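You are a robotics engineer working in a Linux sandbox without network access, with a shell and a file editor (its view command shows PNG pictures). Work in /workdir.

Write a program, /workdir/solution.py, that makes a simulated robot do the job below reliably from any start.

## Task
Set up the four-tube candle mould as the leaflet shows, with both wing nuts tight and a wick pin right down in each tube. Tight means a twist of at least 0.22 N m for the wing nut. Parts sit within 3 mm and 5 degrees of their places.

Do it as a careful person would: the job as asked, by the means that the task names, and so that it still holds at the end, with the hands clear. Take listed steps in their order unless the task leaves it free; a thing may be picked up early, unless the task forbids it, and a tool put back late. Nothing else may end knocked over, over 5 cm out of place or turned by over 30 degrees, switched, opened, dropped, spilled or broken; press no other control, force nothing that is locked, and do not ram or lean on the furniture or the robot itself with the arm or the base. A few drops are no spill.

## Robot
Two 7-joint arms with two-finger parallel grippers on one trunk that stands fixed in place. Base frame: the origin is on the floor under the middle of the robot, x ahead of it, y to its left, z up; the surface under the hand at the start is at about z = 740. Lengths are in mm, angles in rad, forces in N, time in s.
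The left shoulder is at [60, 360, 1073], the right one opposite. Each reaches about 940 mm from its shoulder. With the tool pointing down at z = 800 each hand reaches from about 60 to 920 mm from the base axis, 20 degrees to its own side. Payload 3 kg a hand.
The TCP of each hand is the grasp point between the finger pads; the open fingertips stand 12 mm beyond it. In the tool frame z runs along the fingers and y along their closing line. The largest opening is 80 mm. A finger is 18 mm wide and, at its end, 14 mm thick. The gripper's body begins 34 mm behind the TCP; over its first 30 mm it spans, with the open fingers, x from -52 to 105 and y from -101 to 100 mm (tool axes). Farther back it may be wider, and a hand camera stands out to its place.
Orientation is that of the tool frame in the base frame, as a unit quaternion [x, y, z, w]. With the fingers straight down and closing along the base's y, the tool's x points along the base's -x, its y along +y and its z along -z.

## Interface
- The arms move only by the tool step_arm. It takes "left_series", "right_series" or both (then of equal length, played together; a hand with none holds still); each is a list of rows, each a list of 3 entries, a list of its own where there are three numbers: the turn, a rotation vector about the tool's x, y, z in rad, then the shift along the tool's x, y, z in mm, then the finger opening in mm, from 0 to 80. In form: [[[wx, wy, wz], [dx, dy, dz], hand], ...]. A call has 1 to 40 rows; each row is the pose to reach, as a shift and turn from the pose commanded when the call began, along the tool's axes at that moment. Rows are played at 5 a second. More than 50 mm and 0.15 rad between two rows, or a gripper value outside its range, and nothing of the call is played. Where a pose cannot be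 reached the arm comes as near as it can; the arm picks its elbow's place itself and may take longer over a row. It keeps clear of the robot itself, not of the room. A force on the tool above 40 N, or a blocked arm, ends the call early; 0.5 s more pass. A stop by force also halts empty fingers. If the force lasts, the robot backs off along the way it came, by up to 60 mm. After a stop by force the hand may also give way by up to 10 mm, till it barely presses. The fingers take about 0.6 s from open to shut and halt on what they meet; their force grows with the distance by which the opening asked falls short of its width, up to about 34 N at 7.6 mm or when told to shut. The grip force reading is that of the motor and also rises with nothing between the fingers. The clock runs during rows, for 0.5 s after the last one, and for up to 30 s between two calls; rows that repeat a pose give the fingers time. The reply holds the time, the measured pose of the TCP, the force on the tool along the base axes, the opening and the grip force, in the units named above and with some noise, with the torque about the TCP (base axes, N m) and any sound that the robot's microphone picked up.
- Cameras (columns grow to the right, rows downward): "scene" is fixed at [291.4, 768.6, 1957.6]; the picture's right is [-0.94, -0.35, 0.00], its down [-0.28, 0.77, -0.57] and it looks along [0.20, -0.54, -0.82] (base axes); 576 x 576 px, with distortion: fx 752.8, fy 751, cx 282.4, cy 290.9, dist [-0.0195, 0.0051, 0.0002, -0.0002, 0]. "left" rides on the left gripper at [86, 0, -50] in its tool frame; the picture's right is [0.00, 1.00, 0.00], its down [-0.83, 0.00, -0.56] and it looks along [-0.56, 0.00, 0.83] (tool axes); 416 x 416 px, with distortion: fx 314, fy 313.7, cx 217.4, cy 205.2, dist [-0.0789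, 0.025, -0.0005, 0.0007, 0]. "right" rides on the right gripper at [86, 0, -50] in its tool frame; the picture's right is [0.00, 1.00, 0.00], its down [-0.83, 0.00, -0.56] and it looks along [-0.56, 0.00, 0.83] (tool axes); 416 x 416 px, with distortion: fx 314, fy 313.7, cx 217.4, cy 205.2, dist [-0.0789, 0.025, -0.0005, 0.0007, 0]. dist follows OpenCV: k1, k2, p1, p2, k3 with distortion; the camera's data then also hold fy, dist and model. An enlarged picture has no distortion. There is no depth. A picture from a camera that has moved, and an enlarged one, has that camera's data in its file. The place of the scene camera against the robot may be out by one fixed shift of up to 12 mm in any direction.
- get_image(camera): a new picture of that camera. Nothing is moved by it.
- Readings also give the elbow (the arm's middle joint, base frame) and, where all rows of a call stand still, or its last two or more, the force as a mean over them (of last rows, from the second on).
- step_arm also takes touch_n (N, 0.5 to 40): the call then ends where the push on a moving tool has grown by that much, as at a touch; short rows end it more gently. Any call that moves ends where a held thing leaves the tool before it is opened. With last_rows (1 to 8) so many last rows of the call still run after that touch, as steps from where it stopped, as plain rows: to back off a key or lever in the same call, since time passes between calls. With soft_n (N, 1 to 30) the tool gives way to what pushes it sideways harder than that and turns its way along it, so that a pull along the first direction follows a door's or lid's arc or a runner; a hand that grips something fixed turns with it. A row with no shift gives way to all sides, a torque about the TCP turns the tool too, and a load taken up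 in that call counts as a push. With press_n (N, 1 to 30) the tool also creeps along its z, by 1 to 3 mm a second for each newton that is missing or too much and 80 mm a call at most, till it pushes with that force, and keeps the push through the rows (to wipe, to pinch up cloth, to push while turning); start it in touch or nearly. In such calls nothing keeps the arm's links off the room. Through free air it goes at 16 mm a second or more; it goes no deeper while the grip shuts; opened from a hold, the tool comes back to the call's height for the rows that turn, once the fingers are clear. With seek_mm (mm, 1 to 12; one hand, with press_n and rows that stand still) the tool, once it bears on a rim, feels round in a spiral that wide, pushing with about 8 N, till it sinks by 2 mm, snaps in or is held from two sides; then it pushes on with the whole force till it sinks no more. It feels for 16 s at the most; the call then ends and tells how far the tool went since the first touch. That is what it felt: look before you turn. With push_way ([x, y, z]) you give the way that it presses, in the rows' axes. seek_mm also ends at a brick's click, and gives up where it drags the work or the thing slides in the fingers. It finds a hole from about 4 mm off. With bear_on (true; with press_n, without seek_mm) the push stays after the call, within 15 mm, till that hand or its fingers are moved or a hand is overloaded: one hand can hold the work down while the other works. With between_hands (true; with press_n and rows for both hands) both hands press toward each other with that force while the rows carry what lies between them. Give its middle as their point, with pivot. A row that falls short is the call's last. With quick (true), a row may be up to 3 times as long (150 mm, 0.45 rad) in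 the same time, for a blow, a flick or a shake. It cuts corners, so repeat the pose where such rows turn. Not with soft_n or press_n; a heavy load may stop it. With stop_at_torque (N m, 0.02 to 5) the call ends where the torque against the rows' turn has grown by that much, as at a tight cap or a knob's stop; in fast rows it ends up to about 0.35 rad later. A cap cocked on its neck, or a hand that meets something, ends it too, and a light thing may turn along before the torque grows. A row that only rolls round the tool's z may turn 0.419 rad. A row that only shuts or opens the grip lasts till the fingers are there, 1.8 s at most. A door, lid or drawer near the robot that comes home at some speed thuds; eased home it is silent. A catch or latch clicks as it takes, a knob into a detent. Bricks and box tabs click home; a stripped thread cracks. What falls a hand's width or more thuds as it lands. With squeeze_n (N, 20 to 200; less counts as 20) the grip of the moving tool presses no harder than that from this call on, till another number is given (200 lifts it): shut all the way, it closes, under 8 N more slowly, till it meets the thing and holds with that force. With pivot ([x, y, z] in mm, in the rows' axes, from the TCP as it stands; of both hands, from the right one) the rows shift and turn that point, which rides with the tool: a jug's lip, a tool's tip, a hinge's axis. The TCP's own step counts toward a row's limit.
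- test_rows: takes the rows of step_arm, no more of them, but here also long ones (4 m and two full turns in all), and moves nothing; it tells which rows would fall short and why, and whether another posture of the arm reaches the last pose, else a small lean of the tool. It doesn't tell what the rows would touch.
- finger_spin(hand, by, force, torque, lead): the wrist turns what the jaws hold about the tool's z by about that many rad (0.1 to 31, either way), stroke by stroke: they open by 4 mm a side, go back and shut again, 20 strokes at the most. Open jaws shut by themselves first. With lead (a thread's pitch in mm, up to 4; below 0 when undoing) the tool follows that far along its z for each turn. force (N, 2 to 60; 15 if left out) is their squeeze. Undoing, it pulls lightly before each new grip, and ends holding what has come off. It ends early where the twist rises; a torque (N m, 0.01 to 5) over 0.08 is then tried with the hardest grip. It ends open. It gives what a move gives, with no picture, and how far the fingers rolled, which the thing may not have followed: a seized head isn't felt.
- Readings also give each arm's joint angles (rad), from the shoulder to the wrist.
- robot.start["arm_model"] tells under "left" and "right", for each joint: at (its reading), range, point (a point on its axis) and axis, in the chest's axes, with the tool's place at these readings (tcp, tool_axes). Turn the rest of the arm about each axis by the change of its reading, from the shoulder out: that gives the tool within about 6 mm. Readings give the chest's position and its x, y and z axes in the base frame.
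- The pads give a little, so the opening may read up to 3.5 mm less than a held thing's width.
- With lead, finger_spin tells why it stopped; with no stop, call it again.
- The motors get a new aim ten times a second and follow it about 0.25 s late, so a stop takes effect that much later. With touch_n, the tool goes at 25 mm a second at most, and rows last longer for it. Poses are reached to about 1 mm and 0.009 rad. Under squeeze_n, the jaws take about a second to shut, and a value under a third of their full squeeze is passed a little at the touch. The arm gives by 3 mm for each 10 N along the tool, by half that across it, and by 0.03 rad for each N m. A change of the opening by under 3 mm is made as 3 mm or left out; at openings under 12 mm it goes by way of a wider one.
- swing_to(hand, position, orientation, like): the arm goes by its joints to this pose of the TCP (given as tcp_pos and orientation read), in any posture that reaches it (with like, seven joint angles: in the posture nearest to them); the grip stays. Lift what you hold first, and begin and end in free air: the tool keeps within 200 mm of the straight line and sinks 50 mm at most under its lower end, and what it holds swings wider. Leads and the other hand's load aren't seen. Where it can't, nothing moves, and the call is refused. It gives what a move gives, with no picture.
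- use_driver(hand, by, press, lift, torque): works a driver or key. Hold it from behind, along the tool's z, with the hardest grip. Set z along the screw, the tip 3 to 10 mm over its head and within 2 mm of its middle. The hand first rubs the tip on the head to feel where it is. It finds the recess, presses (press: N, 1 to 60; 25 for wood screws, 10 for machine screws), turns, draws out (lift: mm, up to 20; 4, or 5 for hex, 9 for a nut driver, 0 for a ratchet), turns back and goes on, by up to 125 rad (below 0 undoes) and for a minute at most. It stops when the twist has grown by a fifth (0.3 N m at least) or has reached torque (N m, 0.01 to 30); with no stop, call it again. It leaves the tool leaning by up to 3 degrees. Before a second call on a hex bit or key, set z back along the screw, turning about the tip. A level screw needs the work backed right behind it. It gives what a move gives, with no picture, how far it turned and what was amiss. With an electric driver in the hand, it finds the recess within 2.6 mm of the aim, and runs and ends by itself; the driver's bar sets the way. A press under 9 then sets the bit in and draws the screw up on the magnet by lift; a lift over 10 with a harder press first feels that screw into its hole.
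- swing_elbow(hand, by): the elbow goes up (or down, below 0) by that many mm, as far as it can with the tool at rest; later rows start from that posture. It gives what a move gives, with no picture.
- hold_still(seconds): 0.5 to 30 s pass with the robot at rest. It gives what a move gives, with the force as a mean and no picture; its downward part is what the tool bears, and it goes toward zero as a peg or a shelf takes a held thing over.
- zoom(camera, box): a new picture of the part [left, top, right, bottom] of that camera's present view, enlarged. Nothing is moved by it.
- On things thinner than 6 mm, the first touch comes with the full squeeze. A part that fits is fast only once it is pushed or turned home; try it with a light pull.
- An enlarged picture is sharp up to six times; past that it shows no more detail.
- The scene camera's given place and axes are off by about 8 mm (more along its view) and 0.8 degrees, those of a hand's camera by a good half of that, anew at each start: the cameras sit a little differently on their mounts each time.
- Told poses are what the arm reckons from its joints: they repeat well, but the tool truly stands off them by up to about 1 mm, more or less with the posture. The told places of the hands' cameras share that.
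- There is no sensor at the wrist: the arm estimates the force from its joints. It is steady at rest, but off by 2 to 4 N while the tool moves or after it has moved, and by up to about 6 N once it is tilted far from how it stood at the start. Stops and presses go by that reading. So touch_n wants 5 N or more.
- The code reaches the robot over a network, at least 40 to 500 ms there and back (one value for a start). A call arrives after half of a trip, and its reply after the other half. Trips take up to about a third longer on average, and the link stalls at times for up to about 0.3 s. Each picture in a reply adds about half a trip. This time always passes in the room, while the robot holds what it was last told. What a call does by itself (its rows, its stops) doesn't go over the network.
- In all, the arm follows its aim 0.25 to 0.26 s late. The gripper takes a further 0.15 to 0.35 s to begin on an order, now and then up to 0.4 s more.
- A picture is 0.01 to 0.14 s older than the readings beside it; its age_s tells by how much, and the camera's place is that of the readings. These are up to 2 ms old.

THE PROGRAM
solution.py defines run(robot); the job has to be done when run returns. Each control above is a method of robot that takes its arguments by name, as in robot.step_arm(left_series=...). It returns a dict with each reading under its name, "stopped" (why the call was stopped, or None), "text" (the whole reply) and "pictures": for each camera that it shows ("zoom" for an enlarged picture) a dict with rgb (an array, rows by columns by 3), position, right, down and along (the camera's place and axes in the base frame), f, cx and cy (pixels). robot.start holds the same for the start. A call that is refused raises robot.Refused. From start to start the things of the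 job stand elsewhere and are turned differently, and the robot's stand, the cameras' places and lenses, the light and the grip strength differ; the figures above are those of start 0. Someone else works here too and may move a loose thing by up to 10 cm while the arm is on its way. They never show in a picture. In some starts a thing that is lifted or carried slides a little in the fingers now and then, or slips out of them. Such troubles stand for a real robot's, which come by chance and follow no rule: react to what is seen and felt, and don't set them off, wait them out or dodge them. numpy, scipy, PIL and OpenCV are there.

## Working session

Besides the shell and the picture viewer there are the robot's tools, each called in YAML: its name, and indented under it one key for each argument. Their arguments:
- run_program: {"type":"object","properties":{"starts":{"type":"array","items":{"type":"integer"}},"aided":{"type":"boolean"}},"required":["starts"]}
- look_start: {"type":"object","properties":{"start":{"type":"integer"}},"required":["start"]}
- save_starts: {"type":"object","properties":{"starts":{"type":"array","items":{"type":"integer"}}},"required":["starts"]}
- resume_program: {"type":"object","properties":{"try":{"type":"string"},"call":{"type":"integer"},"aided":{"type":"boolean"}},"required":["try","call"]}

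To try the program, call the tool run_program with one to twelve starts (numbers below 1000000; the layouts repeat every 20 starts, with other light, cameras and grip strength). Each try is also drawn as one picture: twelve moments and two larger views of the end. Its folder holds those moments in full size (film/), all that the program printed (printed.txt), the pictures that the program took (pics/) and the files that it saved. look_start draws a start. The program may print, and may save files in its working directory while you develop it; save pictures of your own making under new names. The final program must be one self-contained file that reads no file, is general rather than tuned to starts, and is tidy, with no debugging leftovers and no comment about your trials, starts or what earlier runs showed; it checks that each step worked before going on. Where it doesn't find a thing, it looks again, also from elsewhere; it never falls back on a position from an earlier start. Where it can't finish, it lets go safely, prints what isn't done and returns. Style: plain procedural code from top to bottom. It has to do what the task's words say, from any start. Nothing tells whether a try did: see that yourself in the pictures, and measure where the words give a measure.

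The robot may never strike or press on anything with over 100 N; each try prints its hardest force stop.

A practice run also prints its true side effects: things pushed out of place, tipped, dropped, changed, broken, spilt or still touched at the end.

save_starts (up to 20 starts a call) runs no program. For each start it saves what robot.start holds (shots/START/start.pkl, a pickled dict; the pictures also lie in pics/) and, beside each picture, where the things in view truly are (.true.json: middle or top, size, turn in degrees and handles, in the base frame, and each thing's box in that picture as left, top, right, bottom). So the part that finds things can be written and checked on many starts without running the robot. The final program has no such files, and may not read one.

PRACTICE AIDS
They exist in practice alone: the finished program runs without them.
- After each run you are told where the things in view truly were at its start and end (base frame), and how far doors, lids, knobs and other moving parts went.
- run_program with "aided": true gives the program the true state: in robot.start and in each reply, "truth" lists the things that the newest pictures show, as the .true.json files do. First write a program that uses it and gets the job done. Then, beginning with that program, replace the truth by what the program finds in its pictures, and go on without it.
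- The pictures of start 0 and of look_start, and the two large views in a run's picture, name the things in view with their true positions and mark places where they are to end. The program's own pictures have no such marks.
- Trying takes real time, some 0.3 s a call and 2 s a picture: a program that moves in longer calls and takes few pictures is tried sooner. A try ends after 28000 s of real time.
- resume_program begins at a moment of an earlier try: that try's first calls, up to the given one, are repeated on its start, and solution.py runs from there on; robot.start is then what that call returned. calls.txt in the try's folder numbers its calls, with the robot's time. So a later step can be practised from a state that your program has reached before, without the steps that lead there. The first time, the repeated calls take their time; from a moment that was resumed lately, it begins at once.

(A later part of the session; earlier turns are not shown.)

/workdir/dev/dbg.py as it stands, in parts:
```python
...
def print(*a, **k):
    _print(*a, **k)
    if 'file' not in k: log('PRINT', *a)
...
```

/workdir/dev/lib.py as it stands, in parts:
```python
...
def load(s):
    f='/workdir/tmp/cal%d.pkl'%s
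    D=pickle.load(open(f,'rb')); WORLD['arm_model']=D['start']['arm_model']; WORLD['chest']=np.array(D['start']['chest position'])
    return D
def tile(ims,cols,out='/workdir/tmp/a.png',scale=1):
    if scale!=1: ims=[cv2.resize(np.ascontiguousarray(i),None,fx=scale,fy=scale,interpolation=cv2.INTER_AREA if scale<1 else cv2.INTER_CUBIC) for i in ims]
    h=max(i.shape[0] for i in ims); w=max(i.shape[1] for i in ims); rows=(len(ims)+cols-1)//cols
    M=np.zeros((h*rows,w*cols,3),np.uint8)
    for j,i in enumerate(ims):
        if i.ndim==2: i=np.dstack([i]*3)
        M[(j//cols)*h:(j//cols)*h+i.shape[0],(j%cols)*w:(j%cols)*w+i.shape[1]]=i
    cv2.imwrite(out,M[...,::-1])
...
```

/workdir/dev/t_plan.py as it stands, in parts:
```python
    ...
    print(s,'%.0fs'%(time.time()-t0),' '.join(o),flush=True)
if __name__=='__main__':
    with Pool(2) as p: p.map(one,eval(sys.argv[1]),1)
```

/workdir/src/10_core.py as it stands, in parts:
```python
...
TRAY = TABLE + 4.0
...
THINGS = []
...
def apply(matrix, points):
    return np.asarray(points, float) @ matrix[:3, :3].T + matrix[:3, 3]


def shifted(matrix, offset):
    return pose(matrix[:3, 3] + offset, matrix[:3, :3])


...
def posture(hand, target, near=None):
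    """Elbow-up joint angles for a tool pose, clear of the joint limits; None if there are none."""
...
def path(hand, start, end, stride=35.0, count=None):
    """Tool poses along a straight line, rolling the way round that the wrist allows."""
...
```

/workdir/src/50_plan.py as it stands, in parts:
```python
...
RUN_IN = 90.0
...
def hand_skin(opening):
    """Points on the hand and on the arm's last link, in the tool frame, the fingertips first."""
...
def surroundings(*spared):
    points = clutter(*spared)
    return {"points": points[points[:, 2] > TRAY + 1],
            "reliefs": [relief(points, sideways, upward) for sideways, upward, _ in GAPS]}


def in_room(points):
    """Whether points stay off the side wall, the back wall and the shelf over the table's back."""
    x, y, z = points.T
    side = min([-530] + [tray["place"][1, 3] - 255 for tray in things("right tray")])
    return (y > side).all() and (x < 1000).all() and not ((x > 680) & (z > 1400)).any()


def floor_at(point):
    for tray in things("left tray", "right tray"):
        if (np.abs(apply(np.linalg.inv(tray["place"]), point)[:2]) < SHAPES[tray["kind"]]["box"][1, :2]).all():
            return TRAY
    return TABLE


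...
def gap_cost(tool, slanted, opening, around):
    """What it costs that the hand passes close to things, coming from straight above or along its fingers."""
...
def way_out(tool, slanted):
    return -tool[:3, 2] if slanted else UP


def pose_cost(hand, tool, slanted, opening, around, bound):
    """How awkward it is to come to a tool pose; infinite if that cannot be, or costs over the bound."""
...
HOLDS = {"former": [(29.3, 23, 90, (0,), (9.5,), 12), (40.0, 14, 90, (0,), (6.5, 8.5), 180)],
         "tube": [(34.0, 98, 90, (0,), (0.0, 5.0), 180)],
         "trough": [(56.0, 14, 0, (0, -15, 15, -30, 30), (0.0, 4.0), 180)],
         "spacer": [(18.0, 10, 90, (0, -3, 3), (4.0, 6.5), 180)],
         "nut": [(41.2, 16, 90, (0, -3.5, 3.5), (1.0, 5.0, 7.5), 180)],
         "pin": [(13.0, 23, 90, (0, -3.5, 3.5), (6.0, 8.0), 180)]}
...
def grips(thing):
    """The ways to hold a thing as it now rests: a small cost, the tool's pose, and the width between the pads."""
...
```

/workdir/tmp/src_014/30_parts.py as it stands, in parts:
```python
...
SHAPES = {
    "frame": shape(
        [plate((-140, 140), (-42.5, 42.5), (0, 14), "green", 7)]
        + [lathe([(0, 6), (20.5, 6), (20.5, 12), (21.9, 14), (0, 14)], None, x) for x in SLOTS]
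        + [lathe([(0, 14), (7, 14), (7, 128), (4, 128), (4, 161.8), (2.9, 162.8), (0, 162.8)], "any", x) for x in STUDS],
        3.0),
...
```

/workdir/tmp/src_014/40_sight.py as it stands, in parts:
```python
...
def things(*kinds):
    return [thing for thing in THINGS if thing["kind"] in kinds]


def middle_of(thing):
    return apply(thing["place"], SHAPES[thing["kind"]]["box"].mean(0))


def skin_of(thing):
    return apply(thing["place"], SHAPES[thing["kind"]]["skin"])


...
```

resume_program:
  try: "015_start0"
  call: 207

```text
start 0: the program ran to its end; ended at 1055 s after 324 calls; force stops 0; side effects: none; picture: runs/016_start0/film.png
truly, at the start (base frame, mm): mould frame middle [576.0, 27.0, 821.0], turned -157.0 degrees; tip former middle [427.0, 377.0, 759.0], turned -89.0 degrees; mould tube middle [567.0, 380.0, 799.0], turned -89.0 degrees; wick pin middle [500.0, -358.0, 826.0], turned -89.0 degrees; tip former middle [429.0, 292.0, 759.0], turned -89.0 degrees; mould tube middle [569.0, 295.0, 799.0], turned -89.0 degrees; wick pin middle [552.0, -357.0, 826.0], turned -89.0 degrees; tip former middle [509.0, 376.0, 759.0], turned -62.0 degrees; mould tube middle [655.0, 418.0, 799.0], turned -22.0 degrees; wick pin middle [603.0, -355.0, 826.0], turned -89.0 degrees; tip former middle [514.0, 305.0, 759.0], turned -4.0 degrees; mould tube middle [659.0, 321.0, 799.0], turned 61.0 degrees; wick pin middle [782.0, -234.0, 744.0], turned 38.0 degrees; pouring trough middle [555.0, -210.0, 756.0], turned 1.0 degrees; spacer middle [592.0, -303.0, 752.0], turned -43.0 degrees; spacer middle [676.0, -296.0, 752.0], turned 17.0 degrees
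truly, at the end (base frame, mm): mould frame middle [576.0, 26.0, 821.0], turned -157.0 degrees; tip former middle [648.0, 57.0, 761.0], turned 161.0 degrees; mould tube middle [505.0, -5.0, 819.0], turned -96.0 degrees; wick pin middle [553.0, 15.0, 832.0], turned -67.0 degrees; tip former middle [504.0, -5.0, 761.0], turned -140.0 degrees; mould tube middle [600.0, 36.0, 819.0], turned -97.0 degrees; wick pin middle [600.0, 36.0, 832.0], turned -67.0 degrees; tip former middle [600.0, 36.0, 761.0], turned -130.0 degrees; mould tube middle [553.0, 15.0, 819.0], turned -29.0 degrees; wick pin middle [648.0, 57.0, 832.0], turned -67.0 degrees; tip former middle [552.0, 15.0, 761.0], turned 139.0 degrees; mould tube middle [648.0, 57.0, 819.0], turned -66.0 degrees; wick pin middle [504.0, -5.0, 832.0], turned -67.0 degrees; pouring trough middle [577.0, 26.0, 881.0], turned 23.0 degrees; spacer middle [691.0, 74.0, 886.0], turned 49.0 degrees; spacer middle [462.0, -23.0, 886.0], turned -44.0 degrees
The mould is set up.
```

```bash
cd /workdir; grep -v -e "fit#" -e "^.*step_arm" runs/016_start0/log.txt | cut -c1-150 | head -120; cat tmp/plan.txt; ps aux | grep t_plan | head -3
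```

```text
[207 471] RESTORED /workdir/runs/015_start0/state_0207.pkl
[207 471] CHECKPOINT nut -125
[207 471] TAKE nut right cost 0.9 lean 0 yaw 90  open 55 [ 456.18 -287.78  761.  ] to seat
[213 484]   width 41.1
[220 501]   let go nut [461.8  -21.91 901.12] F [ 0.1 -1.2  0.2]
[231 519]      M -0.07 yaw -55 open 15.0 F [ 0.8 -4.2  0.9]
[232 520]   STROKE right from 53 twist -0.06 idle -0.01 nut [461.38 -22.81 900.59] h 5.7
[240 531]      M -0.13 yaw -55 open 15.0 F [4.4 1.9 1.6]
[241 533]   STROKE right from 124 twist 0.04 idle -0.17 nut [461.44 -22.69 899.95] h 5.1
[249 544]      M -0.02 yaw -55 open 15.0 F [0.2 2.2 2.1]
[250 545]   STROKE right from 125 twist -0.04 idle 0.02 nut [460.9  -22.09 899.47] h 4.6
[258 556]      M 0.02 yaw -55 open 15.0 F [ 4.  -2.  -0.8]
[259 558]   STROKE right from 124 twist -0.01 idle 0.03 nut [460.9  -22.09 898.96] h 4.1
[267 569]      M 0.03 yaw -55 open 15.0 F [ 0.6 -5.2  1.4]
[268 570]   STROKE right from 125 twist 0.04 idle -0.01 nut [461.02 -22.33 898.51] h 3.7
[276 582]      M 0.02 yaw -56 open 15.0 F [ 3.4  0.1 -0.3]
[277 583]   STROKE right from 125 twist 0.01 idle 0.01 nut [461.02 -22.33 897.71] h 2.9
[285 594]      M -0.05 yaw -55 open 15.0 F [ 0.7 -3.7  1.2]
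[286 595]   STROKE right from 124 twist 0.03 idle -0.08 nut [460.96 -22.63 897.17] h 2.3
[294 608]      M -0.06 yaw -55 open 15.0 F [-0.9  0.7 -1.8]
[295 610]   STROKE right from 125 twist 0.00 idle -0.06 nut [461.02 -22.63 896.55] h 1.7
[303 624]      M 0.11 yaw -56 open 15.0 F [3.  1.5 1.3]
[304 626]   STROKE right from 125 twist 0.04 idle 0.07 nut [461.02 -22.63 895.96] h 1.1
[312 640]      M -0.05 yaw -55 open 15.0 F [ 0.7 -3.9  1.1]
[313 641]   STROKE right from 125 twist 0.01 idle -0.06 nut [461.32 -23.23 895.26] h 0.4
[321 656]      M -0.11 yaw -55 open 14.2 F [ 0.  -0.9  1.4]
[322 657]   STROKE right from 124 twist -0.10 idle -0.01 nut [461.32 -23.23 894.85] h 0.0
[329 668]      M 0.43 yaw 81 open 15.0 F [ 0.8 -0.8 -0.1]
[330 669]   STROKE right from 143 twist 0.47 idle -0.04 nut [461.32 -23.23 894.65] h -0.2
[332 672] CHECKPOINT nut 125
[332 672] TAKE nut right cost 3.0 lean 12 yaw -89  open 55 [ 531.34 -283.05  760.25] to seat
[339 688]   width 41.1
[347 708]   let go nut [691.71  74.65 901.45] F [ 1.1 -0.8 -0.3]
[358 726]      M 0.00 yaw -55 open 15.0 F [-0.7 -2.5 -0.6]
[359 727]   STROKE right from 39 twist 0.01 idle -0.01 nut [691.41  73.93 900.87] h 6.0
[367 738]      M 0.07 yaw -55 open 15.0 F [-0.1  3.8  0.3]
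[368 740]   STROKE right from 125 twist 0.04 idle 0.03 nut [691.41  73.93 900.14] h 5.2
[376 751]      M 0.04 yaw -55 open 15.0 F [-0.3  1.7 -0.1]
[377 752]   STROKE right from 124 twist 0.10 idle -0.06 nut [691.53  75.31 899.47] h 4.6
[385 763]      M 0.10 yaw -55 open 15.0 F [-4.9 -2.5  0.7]
[386 764]   STROKE right from 124 twist 0.05 idle 0.05 nut [691.47  75.25 898.9 ] h 4.0
[394 775]      M 0.04 yaw -55 open 15.0 F [-0.5 -4.1  0.6]
[395 776]   STROKE right from 126 twist 0.06 idle -0.02 nut [691.71  74.59 898.31] h 3.4
[403 787]      M 0.01 yaw -55 open 15.0 F [-4.6  0.6  1.2]
[404 788]   STROKE right from 126 twist 0.01 idle 0.00 nut [691.65  74.59 897.83] h 2.9
[412 799]      M -0.01 yaw -55 open 15.0 F [-3.1 -1.3  1.1]
[413 800]   STROKE right from 125 twist 0.05 idle -0.06 nut [691.05  75.25 897.15] h 2.2
[421 811]      M 0.06 yaw -55 open 15.0 F [ 0.8 -2.7  0.4]
[422 813]   STROKE right from 125 twist -0.04 idle 0.10 nut [691.53  74.29 896.61] h 1.7
[430 827]      M -0.05 yaw -55 open 15.0 F [-1.2  1.8  2.5]
[431 828]   STROKE right from 126 twist -0.03 idle -0.02 nut [691.17  74.65 895.96] h 1.1
[439 843]      M 0.08 yaw -55 open 15.0 F [-0.9 -4.8  1.6]
[440 844]   STROKE right from 125 twist 0.00 idle 0.08 nut [691.17  74.47 895.54] h 0.6
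[448 860]      M 0.05 yaw -55 open 15.0 F [ 0.1 -2.1 -3. ]
[449 862]   STROKE right from 125 twist 0.03 idle 0.02 nut [691.17  74.29 894.94] h 0.0
[456 873]      M 0.41 yaw 71 open 14.7 F [ 0.3 -0.5  1.4]
[457 874]   STROKE right from 129 twist 0.47 idle -0.06 nut [690.99  74.47 894.91] h -0.0
[459 876] CHECKPOINT pin -78
[459 876] TAKE pin right cost 6.5 lean 7 yaw 127  open 27 [ 822.11 -288.83  756.93] to rest [599.92  35.99 880.91] tip 0
[465 891]   width 11.5
[470 912]   let go pin [600.62  36.92 881.6 ] F [-0.2 -1.7 -1.5]
[472 915] TAKE pin left cost 0.7 lean 0 yaw -67  open 27 [599.92  35.99 908.2 ] to seat
[479 934]   width 11.8
[484 949]   let go pin [504.46  -4.94 876.71] F [-0.2 -0.5  2. ]
[487 952] CHECKPOINT pin -26
[487 952] TAKE pin right cost 0.5 lean 0 yaw -1  open 27 [ 501.36 -358.05  902.61] to seat
[494 969]   width 11.8
[499 985]   let go pin [553.56  15.37 877.03] F [-0.9 -1.   1.1]
[502 988] CHECKPOINT pin 26
[502 988] TAKE pin right cost 0.5 lean 0 yaw -2  open 27 [ 552.61 -358.14  901.79] to seat
[508 1000]   width 11.8
[513 1015]   let go pin [600.11  36.88 877.11] F [-1.3 -2.4  6.5]
[516 1019] CHECKPOINT pin 78
[516 1019] TAKE pin right cost 0.7 lean 1 yaw 0  open 27 [ 601.77 -353.38  902.31] to seat
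[522 1031]   width 11.8
[527 1046]   let go pin [647.58  57.31 877.41] F [-0.8 -0.8  2.1]
[531 1055] PRINT The mould is set up.
[531 1055] CHECKPOINT end
[531 1055] REAL 1122 s, cpu 24 s
16 29s nuR1.2/0 nuR3.5/6s
1 29s nuR3.7/12s nutNONE ~piR11.7/16>89^0 piR2.0/7(R1)
3 36s spR10.8/20s nutNONE nuR3.1/6s pinNONE
9 48s ~foL7.9/20 ~spR7.9/20s nuR0.8/0 nuR3.0/12 pinNONE
2 39s nuR1.9/6 nuR3.9/11s pinNONE
15 70s spacerNONE ~nuR10.5/44>27^18 ~nuL21.4/41>27^18(R0)(R1) nuR0.2/0 nuR0.8/0 pinNONE
4 42s ~nuR15.7/3>0^89 ~nuR11.5/37>27^24 nuR0.2/0 nuR1.9/6
5 38s nutNONE nuR4.0/12
7 30s nuR1.1/0 nuR3.2/6s ~piR6.6/12>80^0
6 80s ~nuR15.3/5>0^89 spacerNONE ~nuR12.9/0>0^89 ~nuR10.8/44>26^18 nuR0.2/0 nuR2.3/6 ~piR13.1/3>89^0
8 35s nuR1.9/6 nuR3.6/6s ~piR6.0/18>69^0
10 39s nuR3.1/6 nuR4.0/12 pinNONE
11 46s spR9.0/6 nuR3.2/6s nutNONE ~piR7.0/13>80^0
13 39s spR8.8/6s spR9.2/6 nuR1.2/0 nuR3.2/6s ~piR16.6/2s>89^0
12 64s ~spR2.5/12 ~nuR19.9/6>10^89 ~nuR12.4/10>51^29 nuR0.0/0 nuR4.9/31(SWEEP) piR2.1/5(R1) pinNONE
14 38s spR10.3/12 nuR1.3/0 nuR3.2/12 ~piR6.1/18>69^0
17 36s nuR1.2/0 nuR3.1/6s pinNONE
18 37s nuR1.1/0 nuR3.2/12
19 48s spR8.9/6s nuR3.6/12s nutNONE pinNONE
0 36s spR10.4/20s nuR0.9/0 nuR3.0/5 ~piR6.5/6>80^0
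agent     3571  0.0  0.0   4320  2668 ?        S    22:15   0:00 grep t_plan
```

View /workdir/runs/016_start0/film.png

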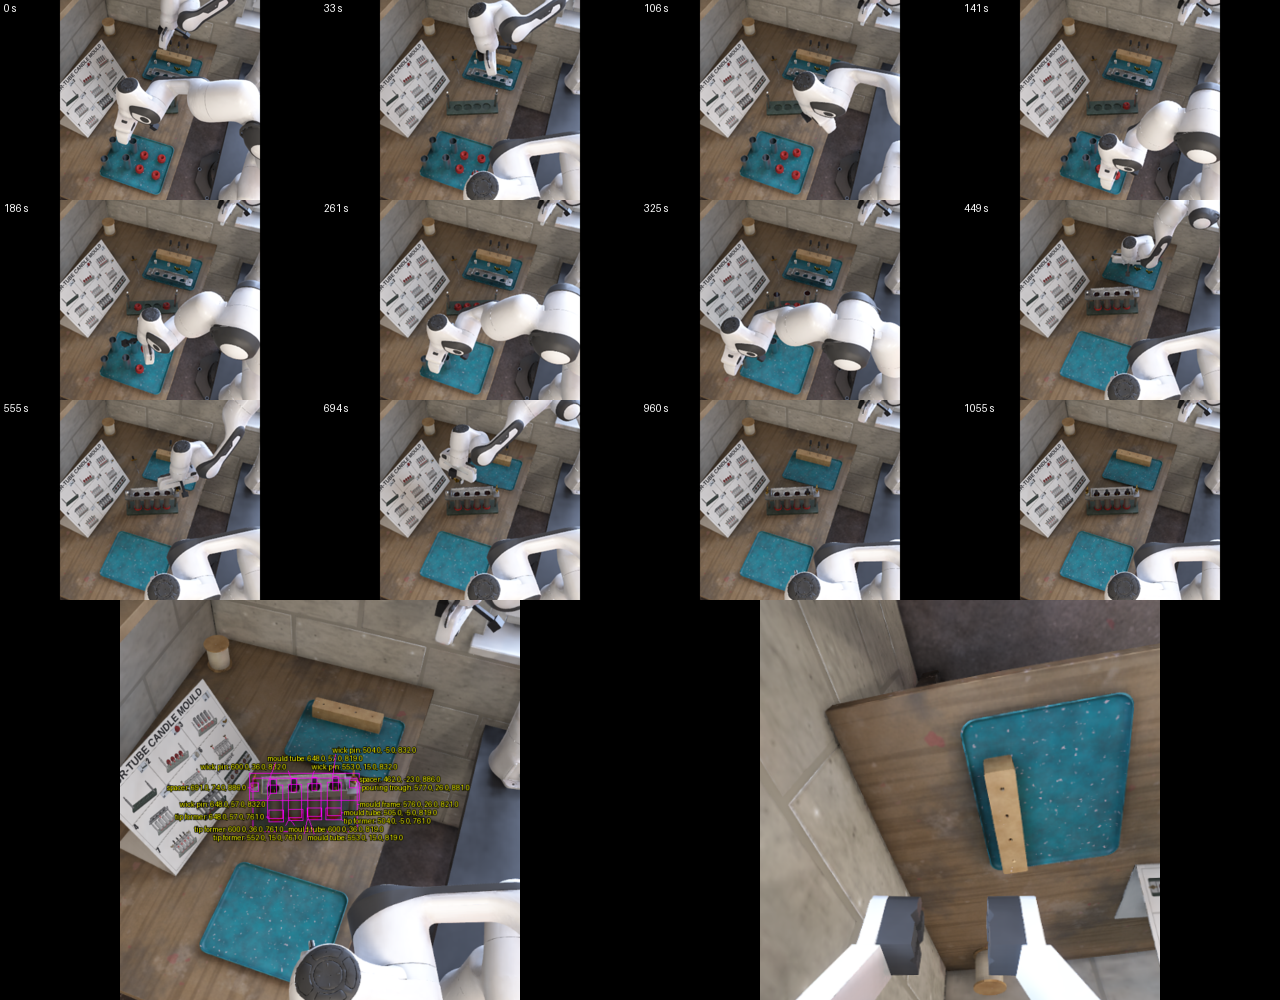

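```bash
cd /workdir; export OMP_NUM_THREADS=1 OPENBLAS_NUM_THREADS=1; cat > dev/why.py <<'E'
import sys; sys.path.insert(0,'dev')
from lib import *
from collections import Counter
def why(hand,tool,slanted,opening,around):
    points = apply(tool, hand_skin(opening))
    floor = np.where(hand_skin(opening)[:, 2] > -9, floor_at(tool[:3, 3]) + 0.8, TRAY + 3)
    run_in = RUN_IN * way_out(tool, slanted)
    if (points[:, 2] < floor).any(): return 'floor'
    if not in_room(points + slanted * run_in): return 'room'
    if np.isinf(gap_cost(tool, slanted, opening, around)): return 'gap'
    a=posture(hand,tool)
    if a is None: return 'ik'
    if posture(hand, shifted(tool, run_in), a) is None: return 'ik2'
    return 'ok' if np.isfinite(pose_cost(hand,tool,slanted,opening,around,99)) else 'arm'
def top(th,R=130,sc=1.6):
    c=middle_of(th); im=np.full((int(2*R*sc),int(2*R*sc),3),40,np.uint8)
    P=np.concatenate([np.c_[p,np.full(len(p),t is th)] for t in THINGS for p in [np.r_[skin_of(t),apply(t['place'],SHAPES[t['kind']]['edges'])]]])
    P=P[P[:,2]>TRAY+1]; P=P[np.argsort(P[:,2])]
    col=cv2.applyColorMap(np.clip(np.sqrt((P[:,2]-740)/170)*255,0,255).astype(np.uint8),cv2.COLORMAP_JET)[:,0,::-1]
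    for p,k in zip(P,col): cv2.circle(im,(int((R-(p[1]-c[1]))*sc),int((R-(p[0]-c[0]))*sc)),1,(255,255,255) if p[3] else k.tolist(),-1)
    return im
if __name__=='__main__':
    ims=[]
    for tag in sys.argv[1:]:
        s=int(''.join(c for c in tag if c.isdigit())); kind=tag.lstrip('0123456789'); load(s); THINGS[:]=pickle.load(open('tmp/stuck%s.pkl'%tag,'rb'))
        th=[t for t in things(kind) if 'seat' not in t]; th=sorted(th,key=upright)[0]; around=surroundings(th); C=Counter()
        for e,tool,w in grips(th):
            for sl in (False,True): C[why('right',tool,sl,int(w)+8,around)]+=1
        print(tag,middle_of(th),'zmin %.1f'%skin_of(th)[:,2].min(),'floor',floor_at(middle_of(th)),'grip pt',apply(th['place'],[0,0,HOLDS[kind][0][1]]),dict(C))
        im=top(th); cv2.putText(im,tag,(5,20),0,0.7,(255,255,255),2); ims.append(im)
    tile(ims,4)
E
python3 dev/why.py 2pin 3pin 9pin 10pin 12pin 15pin 17pin 19pin 1nut 3nut 5nut 11nut 19nut 6spacer 15spacer
```

```text
2pin [ 609.02 -406.05  756.71] zmin 739.8 floor 744.0 grip pt [ 641.19 -346.96  746.87] {'floor': 290, 'gap': 22}
3pin [ 704.11 -370.2   750.9 ] zmin 740.8 floor 740.0 grip pt [ 751.51 -321.57  747.45] {'floor': 264, 'gap': 48}
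9pin [ 740.97 -294.11  752.85] zmin 740.8 floor 740.0 grip pt [ 808.62 -289.49  747.61] {'floor': 268, 'room': 7, 'gap': 37}
10pin [ 611.56 -377.85  754.96] zmin 743.3 floor 744.0 grip pt [ 593.61 -312.45  750.03] {'floor': 294, 'gap': 18}
12pin [ 840.69 -259.14  747.13] zmin 742.4 floor 740.0 grip pt [ 876.94 -316.62  749.56] {'floor': 196, 'room': 49, 'ik': 65, 'ok': 2}
15pin [ 598.76 -379.98  752.49] zmin 743.2 floor 744.0 grip pt [ 589.07 -312.73  749.81] {'floor': 298, 'gap': 14}
17pin [ 715.79 -378.82  745.7 ] zmin 740.0 floor 740.0 grip pt [ 689.17 -316.36  749.51] {'floor': 196, 'gap': 116}
19pin [ 691.36 -304.3   750.06] zmin 744.9 floor 744.0 grip pt [ 695.89 -236.47  751.86] {'floor': 244, 'gap': 68}
1nut [ 421.14 -243.8   752.37] zmin 744.0 floor 744.0 grip pt [ 417.   -241.7   752.54] {'floor': 64, 'gap': 8}
3nut [ 430.84 -345.27  752.67] zmin 744.0 floor 744.0 grip pt [ 426.6  -347.15  752.98] {'floor': 68, 'gap': 4}
5nut [ 369.36 -298.88  752.14] zmin 744.0 floor 744.0 grip pt [ 367.37 -294.68  752.21] {'floor': 466, 'gap': 74}
11nut [ 374.17 -252.78  752.3 ] zmin 744.0 floor 744.0 grip pt [ 369.93 -250.87  752.45] {'floor': 460, 'gap': 80}
19nut [ 415.31 -286.34  752.47] zmin 744.0 floor 744.0 grip pt [ 416.49 -290.83  752.68] {'floor': 458, 'room': 4, 'gap': 78}
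6spacer [ 543.78 -274.83  752.5 ] zmin 744.0 floor 744.0 grip pt [ 543.77 -274.83  754.  ] {'gap': 1391, 'floor': 912, 'room': 1}
15spacer [ 560.43 -340.65  752.5 ] zmin 744.0 floor 744.0 grip pt [ 560.42 -340.65  754.  ] {'gap': 1389, 'floor': 912, 'room': 3}
```

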